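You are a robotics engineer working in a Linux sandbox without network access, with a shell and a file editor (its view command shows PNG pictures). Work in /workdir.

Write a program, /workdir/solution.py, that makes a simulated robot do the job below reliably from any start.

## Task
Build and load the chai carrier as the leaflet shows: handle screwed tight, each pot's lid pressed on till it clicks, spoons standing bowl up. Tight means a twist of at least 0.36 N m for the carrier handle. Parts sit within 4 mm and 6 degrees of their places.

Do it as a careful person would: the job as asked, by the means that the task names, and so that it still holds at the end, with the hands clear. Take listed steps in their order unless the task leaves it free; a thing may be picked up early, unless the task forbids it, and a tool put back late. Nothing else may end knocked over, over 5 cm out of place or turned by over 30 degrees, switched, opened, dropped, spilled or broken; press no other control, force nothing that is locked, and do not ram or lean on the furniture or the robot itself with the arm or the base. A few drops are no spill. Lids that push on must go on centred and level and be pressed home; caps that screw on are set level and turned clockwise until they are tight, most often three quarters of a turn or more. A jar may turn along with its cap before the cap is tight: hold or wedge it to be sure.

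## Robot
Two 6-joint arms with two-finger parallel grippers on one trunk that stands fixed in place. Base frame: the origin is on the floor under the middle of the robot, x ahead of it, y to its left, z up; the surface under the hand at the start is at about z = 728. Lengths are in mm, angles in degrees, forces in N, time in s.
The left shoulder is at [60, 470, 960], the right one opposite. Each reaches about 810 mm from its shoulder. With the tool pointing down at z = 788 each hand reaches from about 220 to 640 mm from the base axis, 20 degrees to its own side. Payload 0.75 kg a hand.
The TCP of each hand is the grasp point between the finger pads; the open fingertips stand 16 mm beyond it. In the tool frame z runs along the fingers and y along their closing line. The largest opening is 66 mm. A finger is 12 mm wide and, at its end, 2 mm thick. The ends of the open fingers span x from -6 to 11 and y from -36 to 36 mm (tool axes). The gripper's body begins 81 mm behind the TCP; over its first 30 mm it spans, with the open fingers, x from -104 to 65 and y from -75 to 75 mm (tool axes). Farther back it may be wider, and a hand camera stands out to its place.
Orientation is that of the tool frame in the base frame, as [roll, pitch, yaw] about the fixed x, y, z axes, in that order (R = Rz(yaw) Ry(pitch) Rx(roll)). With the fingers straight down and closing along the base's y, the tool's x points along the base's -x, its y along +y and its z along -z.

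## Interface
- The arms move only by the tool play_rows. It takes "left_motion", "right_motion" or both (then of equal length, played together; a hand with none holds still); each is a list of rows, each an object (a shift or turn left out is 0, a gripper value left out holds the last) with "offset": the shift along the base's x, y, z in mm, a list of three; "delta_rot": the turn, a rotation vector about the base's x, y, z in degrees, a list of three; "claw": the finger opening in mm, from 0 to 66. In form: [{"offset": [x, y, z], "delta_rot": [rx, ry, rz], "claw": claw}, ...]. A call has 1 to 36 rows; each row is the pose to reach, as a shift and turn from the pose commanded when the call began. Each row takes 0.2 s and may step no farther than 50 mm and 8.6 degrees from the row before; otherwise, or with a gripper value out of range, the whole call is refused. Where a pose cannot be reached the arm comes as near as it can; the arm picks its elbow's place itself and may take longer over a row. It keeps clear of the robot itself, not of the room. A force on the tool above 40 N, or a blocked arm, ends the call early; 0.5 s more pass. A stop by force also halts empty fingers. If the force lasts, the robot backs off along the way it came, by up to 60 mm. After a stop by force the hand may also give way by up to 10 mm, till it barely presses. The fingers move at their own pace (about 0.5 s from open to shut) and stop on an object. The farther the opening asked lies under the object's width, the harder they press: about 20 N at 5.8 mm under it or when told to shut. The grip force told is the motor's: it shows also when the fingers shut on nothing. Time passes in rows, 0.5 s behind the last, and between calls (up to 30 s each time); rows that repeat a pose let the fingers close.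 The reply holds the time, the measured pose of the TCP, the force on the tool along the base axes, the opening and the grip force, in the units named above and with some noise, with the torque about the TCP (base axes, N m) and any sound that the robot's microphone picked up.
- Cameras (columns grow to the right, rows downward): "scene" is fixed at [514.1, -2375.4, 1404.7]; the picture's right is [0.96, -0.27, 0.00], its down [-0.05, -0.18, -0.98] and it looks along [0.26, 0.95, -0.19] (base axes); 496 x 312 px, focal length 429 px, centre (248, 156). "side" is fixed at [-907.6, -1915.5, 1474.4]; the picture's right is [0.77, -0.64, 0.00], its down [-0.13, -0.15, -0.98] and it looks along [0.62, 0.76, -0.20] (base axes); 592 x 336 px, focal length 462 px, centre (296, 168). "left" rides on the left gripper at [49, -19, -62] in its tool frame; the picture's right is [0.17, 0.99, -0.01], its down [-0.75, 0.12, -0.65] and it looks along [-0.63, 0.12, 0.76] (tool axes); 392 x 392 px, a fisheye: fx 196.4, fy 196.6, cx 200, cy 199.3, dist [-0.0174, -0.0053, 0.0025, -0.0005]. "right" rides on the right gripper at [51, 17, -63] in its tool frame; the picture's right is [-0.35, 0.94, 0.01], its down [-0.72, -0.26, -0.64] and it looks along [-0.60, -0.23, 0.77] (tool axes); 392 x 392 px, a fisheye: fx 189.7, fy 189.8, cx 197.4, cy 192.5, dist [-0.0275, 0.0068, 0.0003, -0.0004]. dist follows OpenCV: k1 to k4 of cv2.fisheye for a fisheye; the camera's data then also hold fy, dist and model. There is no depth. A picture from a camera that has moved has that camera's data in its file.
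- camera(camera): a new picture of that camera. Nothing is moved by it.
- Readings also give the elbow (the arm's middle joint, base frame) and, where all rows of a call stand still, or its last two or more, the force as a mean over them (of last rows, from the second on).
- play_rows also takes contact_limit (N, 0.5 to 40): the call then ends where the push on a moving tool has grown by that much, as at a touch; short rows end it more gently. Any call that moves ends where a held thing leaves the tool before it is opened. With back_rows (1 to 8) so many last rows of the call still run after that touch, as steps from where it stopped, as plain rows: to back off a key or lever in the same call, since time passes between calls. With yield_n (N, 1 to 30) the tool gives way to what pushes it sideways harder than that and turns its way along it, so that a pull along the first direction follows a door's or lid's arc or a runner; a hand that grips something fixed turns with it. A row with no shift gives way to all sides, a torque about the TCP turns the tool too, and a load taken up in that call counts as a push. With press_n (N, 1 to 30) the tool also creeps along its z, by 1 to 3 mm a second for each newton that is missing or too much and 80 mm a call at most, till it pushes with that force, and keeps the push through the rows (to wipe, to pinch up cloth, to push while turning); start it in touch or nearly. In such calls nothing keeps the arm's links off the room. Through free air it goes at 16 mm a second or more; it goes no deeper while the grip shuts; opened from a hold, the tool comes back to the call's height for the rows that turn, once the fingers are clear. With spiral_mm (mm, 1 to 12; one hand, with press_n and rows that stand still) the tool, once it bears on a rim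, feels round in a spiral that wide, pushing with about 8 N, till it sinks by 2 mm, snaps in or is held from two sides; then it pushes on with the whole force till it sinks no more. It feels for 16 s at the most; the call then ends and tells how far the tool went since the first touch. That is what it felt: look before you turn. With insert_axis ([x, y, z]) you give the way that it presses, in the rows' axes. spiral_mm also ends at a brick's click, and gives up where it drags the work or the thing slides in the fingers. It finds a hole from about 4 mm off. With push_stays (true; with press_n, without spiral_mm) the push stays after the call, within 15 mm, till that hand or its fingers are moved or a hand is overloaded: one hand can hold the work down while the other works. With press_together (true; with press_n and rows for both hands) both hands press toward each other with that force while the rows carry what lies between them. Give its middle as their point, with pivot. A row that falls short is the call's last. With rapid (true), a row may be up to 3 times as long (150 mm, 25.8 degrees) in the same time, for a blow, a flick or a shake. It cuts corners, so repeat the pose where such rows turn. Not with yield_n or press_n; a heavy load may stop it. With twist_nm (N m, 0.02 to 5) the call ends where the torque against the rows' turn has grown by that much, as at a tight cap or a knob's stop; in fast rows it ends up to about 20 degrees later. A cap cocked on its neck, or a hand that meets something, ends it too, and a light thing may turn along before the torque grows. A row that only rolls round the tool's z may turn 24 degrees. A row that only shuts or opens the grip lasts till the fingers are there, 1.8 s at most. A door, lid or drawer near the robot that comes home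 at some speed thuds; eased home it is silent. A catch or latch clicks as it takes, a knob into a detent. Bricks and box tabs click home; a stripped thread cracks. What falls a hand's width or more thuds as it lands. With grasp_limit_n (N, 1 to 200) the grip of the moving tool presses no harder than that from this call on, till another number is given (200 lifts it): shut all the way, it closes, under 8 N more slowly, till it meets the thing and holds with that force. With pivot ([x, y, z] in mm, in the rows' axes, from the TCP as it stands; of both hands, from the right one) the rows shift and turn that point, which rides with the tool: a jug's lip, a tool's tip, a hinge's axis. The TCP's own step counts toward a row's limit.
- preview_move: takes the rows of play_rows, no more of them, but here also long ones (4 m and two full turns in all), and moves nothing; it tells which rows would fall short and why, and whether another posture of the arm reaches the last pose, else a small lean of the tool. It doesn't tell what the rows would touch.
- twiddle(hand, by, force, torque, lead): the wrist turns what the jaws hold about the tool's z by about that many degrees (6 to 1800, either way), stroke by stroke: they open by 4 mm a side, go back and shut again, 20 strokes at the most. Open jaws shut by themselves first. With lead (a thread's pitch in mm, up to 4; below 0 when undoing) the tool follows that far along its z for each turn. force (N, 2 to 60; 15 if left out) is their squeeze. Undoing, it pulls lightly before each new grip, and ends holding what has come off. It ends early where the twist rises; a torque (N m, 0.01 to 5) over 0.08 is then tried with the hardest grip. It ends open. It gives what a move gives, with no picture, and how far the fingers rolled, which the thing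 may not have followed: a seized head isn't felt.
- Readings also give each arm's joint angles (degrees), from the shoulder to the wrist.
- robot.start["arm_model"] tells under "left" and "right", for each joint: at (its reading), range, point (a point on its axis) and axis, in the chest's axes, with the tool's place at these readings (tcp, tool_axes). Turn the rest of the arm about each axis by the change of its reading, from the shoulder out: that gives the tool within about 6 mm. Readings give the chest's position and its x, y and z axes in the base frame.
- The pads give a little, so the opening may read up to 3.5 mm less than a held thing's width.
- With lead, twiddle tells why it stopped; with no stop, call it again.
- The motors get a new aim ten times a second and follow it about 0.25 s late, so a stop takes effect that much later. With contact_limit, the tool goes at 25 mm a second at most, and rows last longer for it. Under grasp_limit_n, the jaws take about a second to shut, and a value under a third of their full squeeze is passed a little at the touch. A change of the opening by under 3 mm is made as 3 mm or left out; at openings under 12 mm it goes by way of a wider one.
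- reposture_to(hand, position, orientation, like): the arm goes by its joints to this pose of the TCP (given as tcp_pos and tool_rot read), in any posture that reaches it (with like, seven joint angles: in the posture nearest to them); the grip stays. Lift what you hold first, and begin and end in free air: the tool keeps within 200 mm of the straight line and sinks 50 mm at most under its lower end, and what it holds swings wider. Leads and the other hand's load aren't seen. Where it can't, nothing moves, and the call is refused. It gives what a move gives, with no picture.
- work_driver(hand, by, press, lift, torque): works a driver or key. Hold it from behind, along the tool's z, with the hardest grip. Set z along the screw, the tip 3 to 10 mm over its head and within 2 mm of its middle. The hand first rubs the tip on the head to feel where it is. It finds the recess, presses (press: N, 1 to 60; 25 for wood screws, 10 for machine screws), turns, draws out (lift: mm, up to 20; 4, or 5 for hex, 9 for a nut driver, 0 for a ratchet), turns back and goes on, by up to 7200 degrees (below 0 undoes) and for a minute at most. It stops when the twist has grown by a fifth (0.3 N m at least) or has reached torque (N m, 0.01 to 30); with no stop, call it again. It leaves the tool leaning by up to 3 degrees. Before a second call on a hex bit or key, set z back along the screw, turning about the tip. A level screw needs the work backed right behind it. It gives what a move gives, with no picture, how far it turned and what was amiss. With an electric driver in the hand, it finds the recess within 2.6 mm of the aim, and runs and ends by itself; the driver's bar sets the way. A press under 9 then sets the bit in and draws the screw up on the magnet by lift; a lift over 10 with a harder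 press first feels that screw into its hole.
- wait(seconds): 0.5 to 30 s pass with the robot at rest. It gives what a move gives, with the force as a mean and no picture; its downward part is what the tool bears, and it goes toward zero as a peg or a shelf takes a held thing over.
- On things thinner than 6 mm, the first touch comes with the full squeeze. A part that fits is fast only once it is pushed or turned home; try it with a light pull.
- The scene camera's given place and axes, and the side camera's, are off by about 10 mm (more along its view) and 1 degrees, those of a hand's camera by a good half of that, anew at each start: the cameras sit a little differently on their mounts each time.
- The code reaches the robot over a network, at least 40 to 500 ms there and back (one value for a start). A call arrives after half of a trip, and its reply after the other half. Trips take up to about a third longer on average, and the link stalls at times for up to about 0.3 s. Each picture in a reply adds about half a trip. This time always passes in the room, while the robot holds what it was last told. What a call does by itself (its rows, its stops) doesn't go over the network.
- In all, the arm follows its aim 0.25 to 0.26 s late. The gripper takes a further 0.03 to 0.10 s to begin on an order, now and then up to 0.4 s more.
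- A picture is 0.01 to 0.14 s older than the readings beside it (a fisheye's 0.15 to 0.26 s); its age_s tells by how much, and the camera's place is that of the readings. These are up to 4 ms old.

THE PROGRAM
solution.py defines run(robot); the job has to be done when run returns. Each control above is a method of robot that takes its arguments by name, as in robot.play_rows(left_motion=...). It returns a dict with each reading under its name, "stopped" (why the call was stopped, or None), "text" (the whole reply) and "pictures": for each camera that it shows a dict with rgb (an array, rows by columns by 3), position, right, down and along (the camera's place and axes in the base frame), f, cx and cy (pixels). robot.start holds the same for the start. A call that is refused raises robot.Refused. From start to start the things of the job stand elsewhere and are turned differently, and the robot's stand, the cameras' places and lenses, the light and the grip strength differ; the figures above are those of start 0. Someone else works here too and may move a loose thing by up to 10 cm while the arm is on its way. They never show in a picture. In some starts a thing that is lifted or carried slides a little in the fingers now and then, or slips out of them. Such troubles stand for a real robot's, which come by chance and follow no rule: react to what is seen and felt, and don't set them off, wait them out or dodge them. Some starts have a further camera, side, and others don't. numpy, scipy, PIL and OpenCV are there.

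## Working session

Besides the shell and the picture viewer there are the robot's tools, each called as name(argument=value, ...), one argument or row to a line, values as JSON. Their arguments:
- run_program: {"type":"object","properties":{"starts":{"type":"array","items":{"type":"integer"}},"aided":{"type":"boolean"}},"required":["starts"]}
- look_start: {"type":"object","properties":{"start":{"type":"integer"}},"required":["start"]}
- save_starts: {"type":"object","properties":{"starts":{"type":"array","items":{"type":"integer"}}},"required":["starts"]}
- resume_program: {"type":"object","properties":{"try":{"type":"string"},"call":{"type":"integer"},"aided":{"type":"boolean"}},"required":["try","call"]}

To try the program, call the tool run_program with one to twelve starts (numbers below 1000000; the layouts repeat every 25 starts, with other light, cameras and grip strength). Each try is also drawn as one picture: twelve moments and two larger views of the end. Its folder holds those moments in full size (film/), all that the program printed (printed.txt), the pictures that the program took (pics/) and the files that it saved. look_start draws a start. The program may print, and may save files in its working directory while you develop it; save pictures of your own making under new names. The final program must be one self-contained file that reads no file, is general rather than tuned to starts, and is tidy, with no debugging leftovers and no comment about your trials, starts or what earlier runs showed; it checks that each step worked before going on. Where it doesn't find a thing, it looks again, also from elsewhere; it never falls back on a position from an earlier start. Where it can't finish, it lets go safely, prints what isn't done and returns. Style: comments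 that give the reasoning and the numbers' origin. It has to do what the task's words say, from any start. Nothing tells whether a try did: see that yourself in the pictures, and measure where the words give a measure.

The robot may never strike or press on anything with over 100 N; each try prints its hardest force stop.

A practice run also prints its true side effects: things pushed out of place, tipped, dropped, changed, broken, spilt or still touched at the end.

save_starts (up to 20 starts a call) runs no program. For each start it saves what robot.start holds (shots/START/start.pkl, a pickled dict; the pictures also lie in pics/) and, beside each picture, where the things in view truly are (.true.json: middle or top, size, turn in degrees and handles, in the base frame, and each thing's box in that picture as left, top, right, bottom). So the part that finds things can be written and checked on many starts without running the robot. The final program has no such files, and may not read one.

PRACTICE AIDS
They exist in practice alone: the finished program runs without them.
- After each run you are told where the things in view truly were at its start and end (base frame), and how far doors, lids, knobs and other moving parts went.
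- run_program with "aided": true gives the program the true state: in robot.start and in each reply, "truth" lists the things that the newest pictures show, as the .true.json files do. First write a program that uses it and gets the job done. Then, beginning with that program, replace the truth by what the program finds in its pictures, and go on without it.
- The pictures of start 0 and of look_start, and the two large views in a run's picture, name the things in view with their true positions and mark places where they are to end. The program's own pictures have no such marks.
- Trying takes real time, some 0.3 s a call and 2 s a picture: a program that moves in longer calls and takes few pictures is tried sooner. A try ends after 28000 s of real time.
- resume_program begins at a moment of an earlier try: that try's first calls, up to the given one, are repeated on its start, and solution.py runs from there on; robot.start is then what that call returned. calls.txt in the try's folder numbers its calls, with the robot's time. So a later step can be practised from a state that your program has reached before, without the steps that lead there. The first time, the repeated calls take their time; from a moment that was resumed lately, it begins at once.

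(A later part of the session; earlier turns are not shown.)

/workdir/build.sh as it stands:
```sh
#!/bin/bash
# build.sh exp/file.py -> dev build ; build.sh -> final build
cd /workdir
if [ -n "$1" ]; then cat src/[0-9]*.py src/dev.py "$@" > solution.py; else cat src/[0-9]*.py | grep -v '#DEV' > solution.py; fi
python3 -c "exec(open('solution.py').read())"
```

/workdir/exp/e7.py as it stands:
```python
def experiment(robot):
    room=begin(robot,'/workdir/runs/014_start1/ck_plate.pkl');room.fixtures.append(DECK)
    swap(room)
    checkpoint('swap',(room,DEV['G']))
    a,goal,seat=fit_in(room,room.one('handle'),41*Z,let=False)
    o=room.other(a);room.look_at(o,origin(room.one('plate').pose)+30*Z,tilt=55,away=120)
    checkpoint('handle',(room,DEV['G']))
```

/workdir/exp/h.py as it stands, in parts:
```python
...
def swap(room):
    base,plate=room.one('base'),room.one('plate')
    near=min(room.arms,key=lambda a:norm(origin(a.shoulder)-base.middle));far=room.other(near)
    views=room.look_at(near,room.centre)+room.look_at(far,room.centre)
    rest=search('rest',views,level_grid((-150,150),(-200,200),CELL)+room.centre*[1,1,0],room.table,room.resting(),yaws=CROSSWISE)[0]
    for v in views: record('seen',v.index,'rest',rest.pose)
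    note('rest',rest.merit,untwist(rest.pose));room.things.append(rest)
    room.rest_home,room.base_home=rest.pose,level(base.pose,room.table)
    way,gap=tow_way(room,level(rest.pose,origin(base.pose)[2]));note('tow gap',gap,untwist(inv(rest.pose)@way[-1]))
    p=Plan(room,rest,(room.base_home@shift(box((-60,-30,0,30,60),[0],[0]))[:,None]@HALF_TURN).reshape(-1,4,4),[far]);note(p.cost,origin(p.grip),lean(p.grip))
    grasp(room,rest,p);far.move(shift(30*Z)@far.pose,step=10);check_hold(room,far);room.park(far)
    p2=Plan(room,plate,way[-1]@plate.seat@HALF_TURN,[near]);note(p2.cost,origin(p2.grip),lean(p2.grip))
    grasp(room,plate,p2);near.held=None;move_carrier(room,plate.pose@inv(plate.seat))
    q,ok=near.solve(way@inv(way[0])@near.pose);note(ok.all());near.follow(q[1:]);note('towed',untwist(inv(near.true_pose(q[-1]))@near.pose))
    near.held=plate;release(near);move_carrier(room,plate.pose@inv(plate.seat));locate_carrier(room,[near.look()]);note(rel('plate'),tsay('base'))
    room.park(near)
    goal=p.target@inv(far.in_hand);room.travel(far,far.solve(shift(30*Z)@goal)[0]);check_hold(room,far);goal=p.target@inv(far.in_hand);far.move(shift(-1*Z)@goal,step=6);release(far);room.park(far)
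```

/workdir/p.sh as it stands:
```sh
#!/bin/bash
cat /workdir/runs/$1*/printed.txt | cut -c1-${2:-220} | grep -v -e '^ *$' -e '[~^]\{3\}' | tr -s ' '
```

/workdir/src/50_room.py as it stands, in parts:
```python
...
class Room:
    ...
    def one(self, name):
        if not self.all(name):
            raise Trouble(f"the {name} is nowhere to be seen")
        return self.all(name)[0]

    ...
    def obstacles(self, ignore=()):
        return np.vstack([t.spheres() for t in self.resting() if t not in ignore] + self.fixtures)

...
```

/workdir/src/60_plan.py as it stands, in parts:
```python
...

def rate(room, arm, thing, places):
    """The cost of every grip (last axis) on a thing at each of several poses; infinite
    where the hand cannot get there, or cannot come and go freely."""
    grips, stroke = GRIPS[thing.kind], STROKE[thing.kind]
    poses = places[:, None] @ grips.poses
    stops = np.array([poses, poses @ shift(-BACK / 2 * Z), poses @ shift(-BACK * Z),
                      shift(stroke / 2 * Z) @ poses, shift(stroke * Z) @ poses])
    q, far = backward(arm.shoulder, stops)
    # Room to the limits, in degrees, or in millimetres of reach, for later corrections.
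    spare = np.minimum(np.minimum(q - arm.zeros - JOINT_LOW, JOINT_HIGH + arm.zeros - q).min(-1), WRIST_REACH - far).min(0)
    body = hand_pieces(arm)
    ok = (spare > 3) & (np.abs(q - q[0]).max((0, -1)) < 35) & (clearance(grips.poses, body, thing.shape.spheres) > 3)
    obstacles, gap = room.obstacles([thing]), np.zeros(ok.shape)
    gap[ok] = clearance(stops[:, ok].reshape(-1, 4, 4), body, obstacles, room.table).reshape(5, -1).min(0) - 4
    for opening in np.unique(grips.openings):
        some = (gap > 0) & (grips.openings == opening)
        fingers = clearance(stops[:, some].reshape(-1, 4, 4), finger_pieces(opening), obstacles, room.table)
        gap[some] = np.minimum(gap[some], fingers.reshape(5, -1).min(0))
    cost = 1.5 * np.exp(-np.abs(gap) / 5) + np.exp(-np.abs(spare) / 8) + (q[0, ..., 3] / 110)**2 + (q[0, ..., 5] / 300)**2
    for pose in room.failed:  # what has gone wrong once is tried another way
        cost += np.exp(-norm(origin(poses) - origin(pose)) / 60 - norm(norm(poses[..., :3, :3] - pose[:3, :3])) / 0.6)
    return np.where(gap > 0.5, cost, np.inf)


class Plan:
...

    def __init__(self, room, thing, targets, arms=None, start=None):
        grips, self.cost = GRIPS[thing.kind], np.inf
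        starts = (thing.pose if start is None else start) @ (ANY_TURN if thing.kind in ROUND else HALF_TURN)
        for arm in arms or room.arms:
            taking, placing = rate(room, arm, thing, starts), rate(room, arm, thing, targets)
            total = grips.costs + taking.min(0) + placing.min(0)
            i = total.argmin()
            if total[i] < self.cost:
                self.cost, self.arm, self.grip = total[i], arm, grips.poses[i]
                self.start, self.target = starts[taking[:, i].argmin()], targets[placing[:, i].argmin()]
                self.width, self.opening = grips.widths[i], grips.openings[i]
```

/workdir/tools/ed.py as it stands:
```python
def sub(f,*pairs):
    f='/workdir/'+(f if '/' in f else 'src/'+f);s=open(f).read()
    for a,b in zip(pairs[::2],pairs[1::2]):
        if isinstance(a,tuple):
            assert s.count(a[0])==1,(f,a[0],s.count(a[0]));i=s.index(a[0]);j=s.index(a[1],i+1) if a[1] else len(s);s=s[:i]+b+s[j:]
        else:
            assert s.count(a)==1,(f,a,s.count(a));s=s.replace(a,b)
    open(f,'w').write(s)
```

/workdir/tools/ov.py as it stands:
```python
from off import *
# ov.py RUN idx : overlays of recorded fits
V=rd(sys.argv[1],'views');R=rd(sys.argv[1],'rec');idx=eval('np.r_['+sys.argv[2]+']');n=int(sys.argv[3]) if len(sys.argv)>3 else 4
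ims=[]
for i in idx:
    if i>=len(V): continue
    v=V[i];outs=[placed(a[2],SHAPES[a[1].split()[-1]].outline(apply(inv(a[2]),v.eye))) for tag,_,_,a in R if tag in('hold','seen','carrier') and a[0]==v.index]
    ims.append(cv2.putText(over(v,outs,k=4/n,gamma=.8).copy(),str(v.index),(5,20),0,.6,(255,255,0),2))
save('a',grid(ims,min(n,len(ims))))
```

View /workdir/view/a.png

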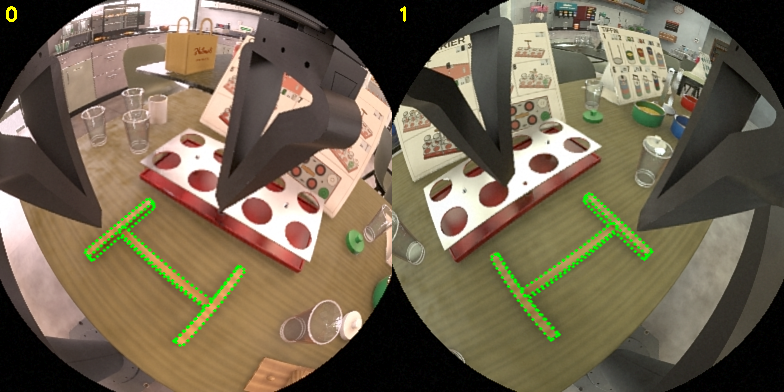

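```bash
cd /workdir/tools && python3 - <<'E'
from ed import sub
sub('60_plan.py','def rate(room, arm, thing, places):','def rate(room, arm, thing, places, ignore=()):','room.obstacles([thing])','room.obstacles([thing, *ignore])',
'arms=None, start=None):','arms=None, start=None, ignore=()):','rate(room, arm, thing, targets)','rate(room, arm, thing, targets, ignore)')
sub('exp/h.py',',[far]);',',[far],ignore=[base,plate,room.one("sleeve")]);')
E
cd ..; ./build.sh exp/h.py exp/e7.py
```

```text
(no output)
```

resume_program(
  try="014_start1",
  call=128,
  aided=true,
)

```text
start 1: the program ran to its end; ended at 276 s after 35 calls; force stops 0; side effects: none; picture: runs/017_start1/film.png
truly, at the start (base frame, mm): carrier base middle [566.0, -40.0, 757.0], turned -84.0 degrees; spacer sleeve middle [516.0, -291.0, 746.0], turned -34.0 degrees; ring plate middle [379.0, -43.0, 746.0], turned 92.0 degrees; cutting glass middle [344.0, 206.0, 771.0], turned -131.0 degrees; cutting glass middle [715.0, -369.0, 771.0], turned -26.0 degrees; cutting glass middle [532.0, 194.0, 771.0], turned 2.0 degrees; cutting glass middle [480.0, 296.0, 771.0], turned -136.0 degrees; cutting glass middle [419.0, -254.0, 771.0], turned -137.0 degrees; cutting glass middle [610.0, 317.0, 771.0], turned 9.0 degrees; white sugar pot middle [645.0, 257.0, 764.0], turned -180.0 degrees; green fennel pot middle [300.0, 313.0, 764.0], turned -36.0 degrees; stirring spoon middle [345.0, -321.0, 795.0], turned -37.0 degrees; stirring spoon middle [352.0, -362.0, 795.0], turned -47.0 degrees; carrier handle middle [347.0, -403.0, 740.0], turned 73.0 degrees; white pot lid middle [477.0, -378.0, 742.0], turned -88.0 degrees; green pot lid middle [654.0, -319.0, 742.0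], turned 172.0 degrees
truly, at the end (base frame, mm): carrier base middle [380.0, -30.0, 757.0], turned -89.0 degrees; ring plate middle [380.0, -30.0, 769.0], turned 91.0 degrees; cutting glass middle [344.0, 206.0, 771.0], turned -131.0 degrees; cutting glass middle [715.0, -369.0, 771.0], turned -26.0 degrees; cutting glass middle [532.0, 194.0, 771.0], turned 2.0 degrees; cutting glass middle [480.0, 296.0, 771.0], turned -136.0 degrees; cutting glass middle [419.0, -254.0, 771.0], turned -137.0 degrees; cutting glass middle [610.0, 317.0, 771.0], turned 9.0 degrees; white sugar pot middle [645.0, 257.0, 764.0], turned -180.0 degrees; green fennel pot middle [300.0, 313.0, 764.0], turned -36.0 degrees; stirring spoon middle [345.0, -321.0, 795.0], turned -37.0 degrees; stirring spoon middle [352.0, -362.0, 795.0], turned -47.0 degrees; carrier handle middle [347.0, -403.0, 740.0], turned 73.0 degrees; white pot lid middle [477.0, -378.0, 742.0], turned -88.0 degrees; green pot lid middle [654.0, -319.0, 742.0], turned 172.0 degrees; spoon block middle [343.0, -313.0, 747.0], turned -81.0 degrees
```

```bash
cd /workdir && ./p.sh 017; cd tools; python3 ov.py 017* 2:14
```

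```text
[133/2] rest 2.05 [375.6 -42.3 728. -0. -0.1 -89. ]
[133/2] tow gap 18.24 [-8. 0. 0.3 -0. 0.1 -0. ]
[133/2] 3.0 [89. 38.6 19.2] 173.0
[136/3] seen rest 1.87 [ 2. 1.2 0.2 -0. -0. -0. ]
[138/3] at [-1. 0.4 -1.1 -0.1 -0.1 -0.3]
[139/3] width 10.8 [-1.3 0.1 -1. 0. 0. -0.2]
[141/4] hold rest 0.82 82 [-0.3 0. 0.3 -0.2 -1. 0. ] 10.8
[142/4] 1.15 [-0. 39.8 5. ] 159.0
[146/5] seen plate 1.94 [-0.9 0.3 0.2 0. 0.1 -0.2]
[148/5] at [ 0.1 -0. -0.1 -0.1 -0. -0.1]
[149/5] width 47.0 [-0.5 0.2 -0.3 -0.2 -0.1 -0.1]
[149/5] True
[151/5] towed [-3. -0.6 1.1 0.1 -0.4 0.2]
[154/6] carrier 0.98 245 [ 0.2 -0.6 1.7 -0.2 0.2 0.1]
[154/6] [(array([-0., 0., 40.]), 39.0, 91.0, 0), (array([-350. , 5.1, 272. ]), 261.0, -101.0, 3)] [([380.0, -30.0, 757.0], -89.0, 0)]
[158/7] hold rest 0.75 85 [-0.2 0.3 1.4 -0.4 -1. -0.4] 10.8
[163/7] CHECKPOINT swap call 163 clock 276.5
Traceback (most recent call last):
 File "solution.py", line 1539, in run
 try: experiment(Spy(robot))
 File "solution.py", line 1594, in experiment
 a,goal,seat=fit_in(room,room.one('handle'),41*Z,let=False)
 File "solution.py", line 1562, in fit_in
 base=room.one('base');p=Plan(room,t,base.pose@shift(seat)@turns);a=p.arm
AttributeError: 'Plan' object has no attribute 'arm'
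real 66 cpu 3
```

View /workdir/view/a.png

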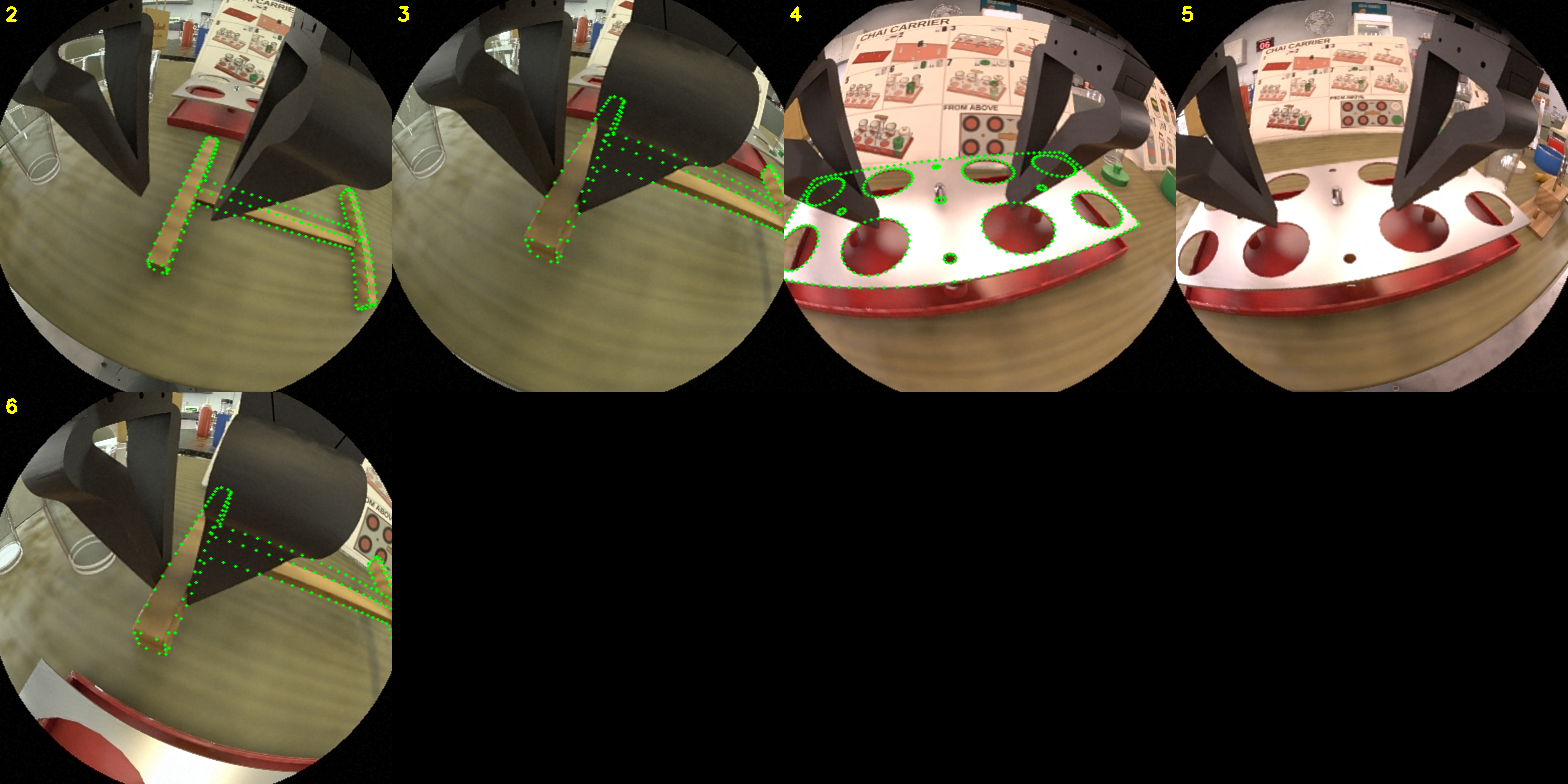

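```bash
cd /workdir && wc -l src/*.py exp/*.py && cat src/10_geometry.py src/20_arm.py
```

```text
  124 src/10_geometry.py
  201 src/20_arm.py
  228 src/30_view.py
  170 src/35_shapes.py
  140 src/40_calib.py
  178 src/45_find.py
  164 src/50_room.py
   51 src/55_survey.py
   81 src/60_plan.py
  119 src/70_skills.py
   33 src/80_job.py
   54 src/dev.py
   44 exp/e1.py
   27 exp/e2.py
   19 exp/e3.py
   10 exp/e4.py
    6 exp/e5.py
   17 exp/e6.py
    7 exp/e7.py
   46 exp/h.py
 1719 total
import copy
import functools

import cv2
import numpy as np
from scipy import ndimage
from scipy.linalg import block_diag
from scipy.optimize import least_squares
from scipy.spatial import ConvexHull
from scipy.spatial.distance import cdist
from scipy.spatial.transform import Rotation

# --------------------------------------------------------------------------------------
# Geometry. Poses are 4x4 matrices, lengths mm, angles degrees; all helpers broadcast.
# --------------------------------------------------------------------------------------
X, Y, Z = np.eye(3)


def norm(v):
    return np.linalg.norm(v, axis=-1)


def unit(v):
    return v / (norm(v)[..., None] + 1e-12)


def wrap(angle, period=360.0):
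    return (angle + period / 2) % period - period / 2


def bearing(v):
    """Direction of a vector seen from above."""
    return np.degrees(np.arctan2(v[..., 1], v[..., 0]))


def heading(angle):
    """Level unit vector with that bearing."""
    a = np.radians(angle)
    return np.stack([np.cos(a), np.sin(a), 0 * a], -1)


def shift(v):
    v = np.asarray(v, float)
    pose = np.tile(np.eye(4), v.shape[:-1] + (1, 1))
    pose[..., :3, 3] = v
    return pose


def turn(axis, angle):
    """Turn about the x, y or z axis (0, 1, 2)."""
    a = np.radians(angle)
    i, j = (axis + 1) % 3, (axis + 2) % 3
    pose = np.tile(np.eye(4), np.shape(a) + (1, 1))
    pose[..., i, i] = pose[..., j, j] = np.cos(a)
    pose[..., j, i] = np.sin(a)
    pose[..., i, j] = -np.sin(a)
    return pose


def twist(v):
    """Pose from six numbers: a shift and a rotation vector."""
    pose = shift(v[:3])
    pose[:3, :3] = cv2.Rodrigues(np.radians(np.asarray(v[3:], float)))[0]
    return pose


def untwist(pose):
    return np.r_[pose[:3, 3], Rotation.from_matrix(pose[:3, :3]).as_rotvec(degrees=True)]


def inv(pose):
    return np.linalg.inv(pose)


def origin(pose):
    return pose[..., :3, 3]


def axis_of(pose, index=2):
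    return pose[..., :3, index]


def lean(pose):
    """Angle between a pose's z axis and the vertical."""
    return np.degrees(np.arccos(np.clip(pose[..., 2, 2], -1, 1)))


def apply(pose, points):
    """Points (n, 3) under one pose or under a stack of poses."""
    moved = np.asarray(points, float) @ np.swapaxes(pose[..., :3, :3], -1, -2)
    return moved + (origin(pose) if pose.ndim == 2 else origin(pose)[..., None, :])


def frame(point, z_axis, x_hint):
    """Pose at a point with the given z axis and its x axis as near the hint as can be."""
    z = unit(np.asarray(z_axis, float))
    y = unit(np.cross(z, x_hint))
    pose = shift(point)
    pose[:3, :3] = np.c_[np.cross(y, z), y, z]
    return pose


def between(a, b, part):
    return a @ twist(untwist(inv(a) @ b) * part)


def aimed(point, azimuth, tilt, roll=0.0):
    """Tool pose whose fingers point `tilt` off straight down, toward `azimuth`.
    Without roll the closing line is level and the hand's camera is underneath."""
    return shift(point) @ turn(2, azimuth) @ turn(1, 180.0 - np.asarray(tilt)) @ turn(2, roll)


def slopes_of(function, values, step=0.01):
    """A function's value and its derivatives, the latter along a new last axis."""
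    nudged = [function(values + step * row) for row in np.eye(len(values))]
    here = function(values)
    return here, np.stack([(n - here) / step for n in nudged], -1)


def combos(*ranges):
    """Every combination of the ranges' values, as one flat array per range."""
    return [g.ravel().astype(float) for g in np.meshgrid(*ranges, indexing="ij")]


# --------------------------------------------------------------------------------------
# The arms.
# --------------------------------------------------------------------------------------
# Link sizes, read off robot.start["arm_model"]: the upper arm is cranked by 60 in 300.
UPPER_ARM = np.array([60.0, 0.0, 300.0])
FOREARM, HAND = 300.0, 199.7
# The wrist reaches 606 from the shoulder; stopping short keeps the elbow clearly bent.
WRIST_REACH = 598.0
# The model's joint ranges less a margin, since rows are cut short some degrees early. The
# wrist always stays bent one way: rows also fall short where it comes nearly straight.
JOINT_LOW = np.array([-150.0, -60.0, 25.0, -160.0, 14.0, -160.0])
JOINT_HIGH = np.array([150.0, 66.0, 160.0, 160.0, 114.0, 160.0])
JOINT_STIFFNESS = np.array([95, 145, 230, 70, 110, 27])  # N m per radian, from pushes on the table
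WIDE_OPEN = 66.0


class Trouble(Exception):
    """A step did not work out; the message says what was seen or felt."""


def forward(shoulder, q):
    """Tool pose for joint angles (..., 6)."""
    q = np.moveaxis(np.asarray(q), -1, 0)
    return (shoulder @ turn(2, q[0]) @ turn(1, q[1]) @ shift(UPPER_ARM) @ turn(1, q[2])
            @ shift(FOREARM * Z) @ turn(2, q[3]) @ turn(1, q[4]) @ turn(2, q[5])
            @ shift(HAND * Z))


def backward(shoulder, pose):
    """Joint angles for tool poses, elbow up, and the wrist's distance from the shoulder."""
    pose = inv(shoulder) @ pose
    wrist = origin(pose) - HAND * axis_of(pose)
    far, upper = norm(wrist), norm(UPPER_ARM)
    crank = np.arctan2(UPPER_ARM[0], UPPER_ARM[2])
    bend = np.arccos(np.clip((far**2 - upper**2 - FOREARM**2) / (2 * upper * FOREARM), -1, 1))
    rise = np.arctan2(FOREARM * np.sin(bend), upper + FOREARM * np.cos(bend))
    q0 = bearing(wrist)
    q1 = np.degrees(np.arctan2(norm(wrist[..., :2]), wrist[..., 2]) - rise - crank)
    q2 = np.degrees(bend + crank)
    m = turn(1, -q1 - q2) @ turn(2, -q0) @ pose
    q5 = np.degrees(np.arctan2(m[..., 2, 1], -m[..., 2, 0]))
    return np.stack([q0, q1, q2, bearing(axis_of(m)), lean(m), q5], -1), far


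def trails(q):
    """Reading minus command of each joint after it has moved down its scale (first row) or
    up it (second row). Measured in free air; the shoulder's share grows as it leans out."""
    out = np.sin(np.radians(q[1]))
    sag = np.array([0, 0.92 + out, 0.42, 0, 0, 0])
    friction = np.array([0.15, 0.92 + 0.52 * out, 0.38, 0.2, 0.26, 0.15])
    return np.array([sag + friction, sag - friction])


class Arm:
    """One arm: turns true poses into rows, and readings into true poses."""

    def __init__(self, robot, side):
        self.robot, self.side = robot, side
        self.sign = 1 if side == "left" else -1
        start = robot.start
        self.nominal = shift(np.add(start["arm_model"][side]["point"][1], start["chest position"]))
        # What calibration corrects: the shoulder's place, the joints' zeros, the camera.
        self.shoulder, self.zeros = self.nominal, np.zeros(6)
        self.read(start)
        self.told_mount = inv(self.reading) @ told_pose(start["pictures"][side])
        self.mount, self.mount_firmness = self.told_mount, None
        self.extra_trail = np.zeros((2, 6))
        self.guess_command()
        self.lens_radius = self.grey = None
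        self.held = self.in_hand = None  # the thing in the fingers, and its pose there

    def read(self, reply):
        self.reply = reply
        self.reading = shift(reply[self.side + "_tcp_pos"])
        self.reading[:3, :3] = Rotation.from_euler(
            "xyz", reply[self.side + "_tool_rot"], degrees=True).as_matrix()
        self.width = reply[self.side + "_gripper_width"]
        # The told joint angles come in tenths of a degree, a millimetre at the hand.
        self.q = backward(self.nominal, self.reading)[0]

    def true_pose(self, q):
        return forward(self.shoulder, q + self.zeros)

    @property
    def pose(self):
        return self.true_pose(self.q)

    def solve(self, pose):
        """Motor angles for true poses, and whether each is within reach."""
        q, far = backward(self.shoulder, pose)
        q = q - self.zeros
        return q, (far < WRIST_REACH) & np.all((q > JOINT_LOW) & (q < JOINT_HIGH), -1)

    def outward(self, point):
        return bearing(point - origin(self.shoulder))

    def play(self, commands, claw=None, **options):
        """Send commanded poses as rows. Tells why the robot stopped early, if it did."""
        poses = [self.command]
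        for pose in commands:  # split what exceeds a row's 50 mm or 8.6 degrees
            last, step = poses[-1], untwist(inv(poses[-1]) @ pose)
            parts = int(max(norm(step[:3]) / 48, norm(step[3:]) / 8.2)) + 1
            poses += [between(last, pose, (i + 1) / parts) for i in range(parts)]
        for first in range(1, len(poses), 20):  # 20 rows turn less than half a turn
            chunk, rows = poses[first:first + 20], []
            for pose in chunk:
                rows.append({"offset": (origin(pose) - origin(self.command)).tolist(),
                             "delta_rot": untwist(pose @ inv(self.command))[3:].tolist()})
                if claw is not None:
                    rows[-1]["claw"] = float(np.clip(claw, 0, WIDE_OPEN))
            self.read(self.robot.play_rows(**{self.side + "_motion": rows}, **options))
            self.command = chunk[-1]
            short = [text for key, text in self.reply.items() if "out of reach" in key]
            if self.reply["stopped"] or short:
                self.guess_command()
                return self.reply["stopped"] or short[0]
        return None

    def guess_command(self):
        """Rows count from the commanded pose, which is not told. At the start and after a
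        stop it lies about where the arm stands, less its sag."""
        self.command = forward(self.nominal, self.q - trails(self.q).mean(0))
        self.command_known = False
        self.sense = np.zeros(6)  # the way each joint moved last
        self.effort = 0.0

    def fix_command(self):
        """In free air: make the commanded pose known again by naming it outright."""
        if self.command_known:
            return
        angles = Rotation.from_matrix(self.command[:3, :3]).as_euler("xyz", degrees=True)
        try:
            self.read(self.robot.reposture_to(
                hand=self.side, position=origin(self.command).tolist(), orientation=angles.tolist(),
                like=list(self.reply[self.side + "_joint angles"])))
        except self.robot.Refused:
            return
        self.command_known = not self.reply["stopped"]

    def aim(self):
        return backward(self.nominal, self.command)[0]

    def follow(self, path, effort=0.0, **options):
        """Go along motor angles, each joint aimed ahead by what it is going to trail, and
        by `effort` more. A joint that need not move keeps its aim."""
        at, aim, aims = self.q.copy(), self.aim() - self.effort, []
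        for q in path:
            moves = np.abs(q - at) > 0.04
            self.sense[moves] = np.sign(q - at)[moves]
            at[moves] = q[moves]
            aim = np.where(moves, at - np.choose(self.sense > 0, trails(q) + self.extra_trail), aim)
            aims.append(aim + effort)
        self.effort = effort
        # One more row at the end: the arm follows a quarter of a second late.
        return self.play(forward(self.nominal, aims + aims[-1:]), **options)

    def learn_trail(self, start):
        """After a slow move through free air: friction and load differ from the usual."""
        if self.command_known:
            seen = np.clip(self.q - self.aim() - trails(self.q), -0.8, 0.8)
            went = np.array([self.q - start < -0.15, self.q - start > 0.15]) & (self.sense == [[-1], [1]])
            self.extra_trail += 0.4 * (seen - self.extra_trail) * went

    def straight(self, goal, start=None, step=25.0):
        """Motor angles along a straight line to a pose, or None where that leaves the reach."""
        path = [self.q if start is None else start]
        begin = self.true_pose(path[0])
        way = untwist(inv(begin) @ goal)
        count = int(max(norm(way[:3]) / step, norm(way[3:]) / min(step / 2, 6))) + 1
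        for i in range(count):
            q, ok = self.solve(begin @ twist(way * (i + 1) / count))
            if not ok or np.abs(q - path[-1]).max() > 30:
                return None
            path.append(q)
        return path[1:]

    def move(self, goal, step=25.0, **options):
        """Straight to a pose, `step` mm to a row."""
        path = self.straight(goal, step=step)
        if path is None:
            raise Trouble(f"the {self.side} arm cannot reach {origin(goal).round()}")
        return self.follow(path, **options)

    def settle(self, goal, within=0.7, tries=5):
        """In free air: repeat a move till the readings say that the hand is there. The
        motors' aims come in steps, so each try lands anew within about 0.6 mm."""
        for _ in range(tries):
            miss, start = origin(self.pose) - origin(goal), self.q
            if norm(miss[:2]) < within and abs(miss[2]) < within + 1:
                break
            self.move(goal, step=12.0)
            self.learn_trail(start)

    def grip(self, opening, **options):
        self.play([self.command] * 2, claw=opening, **options)
        return self.width

    def look(self):
        return View(self, self.robot.camera(camera=self.side)["pictures"][self.side])
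```

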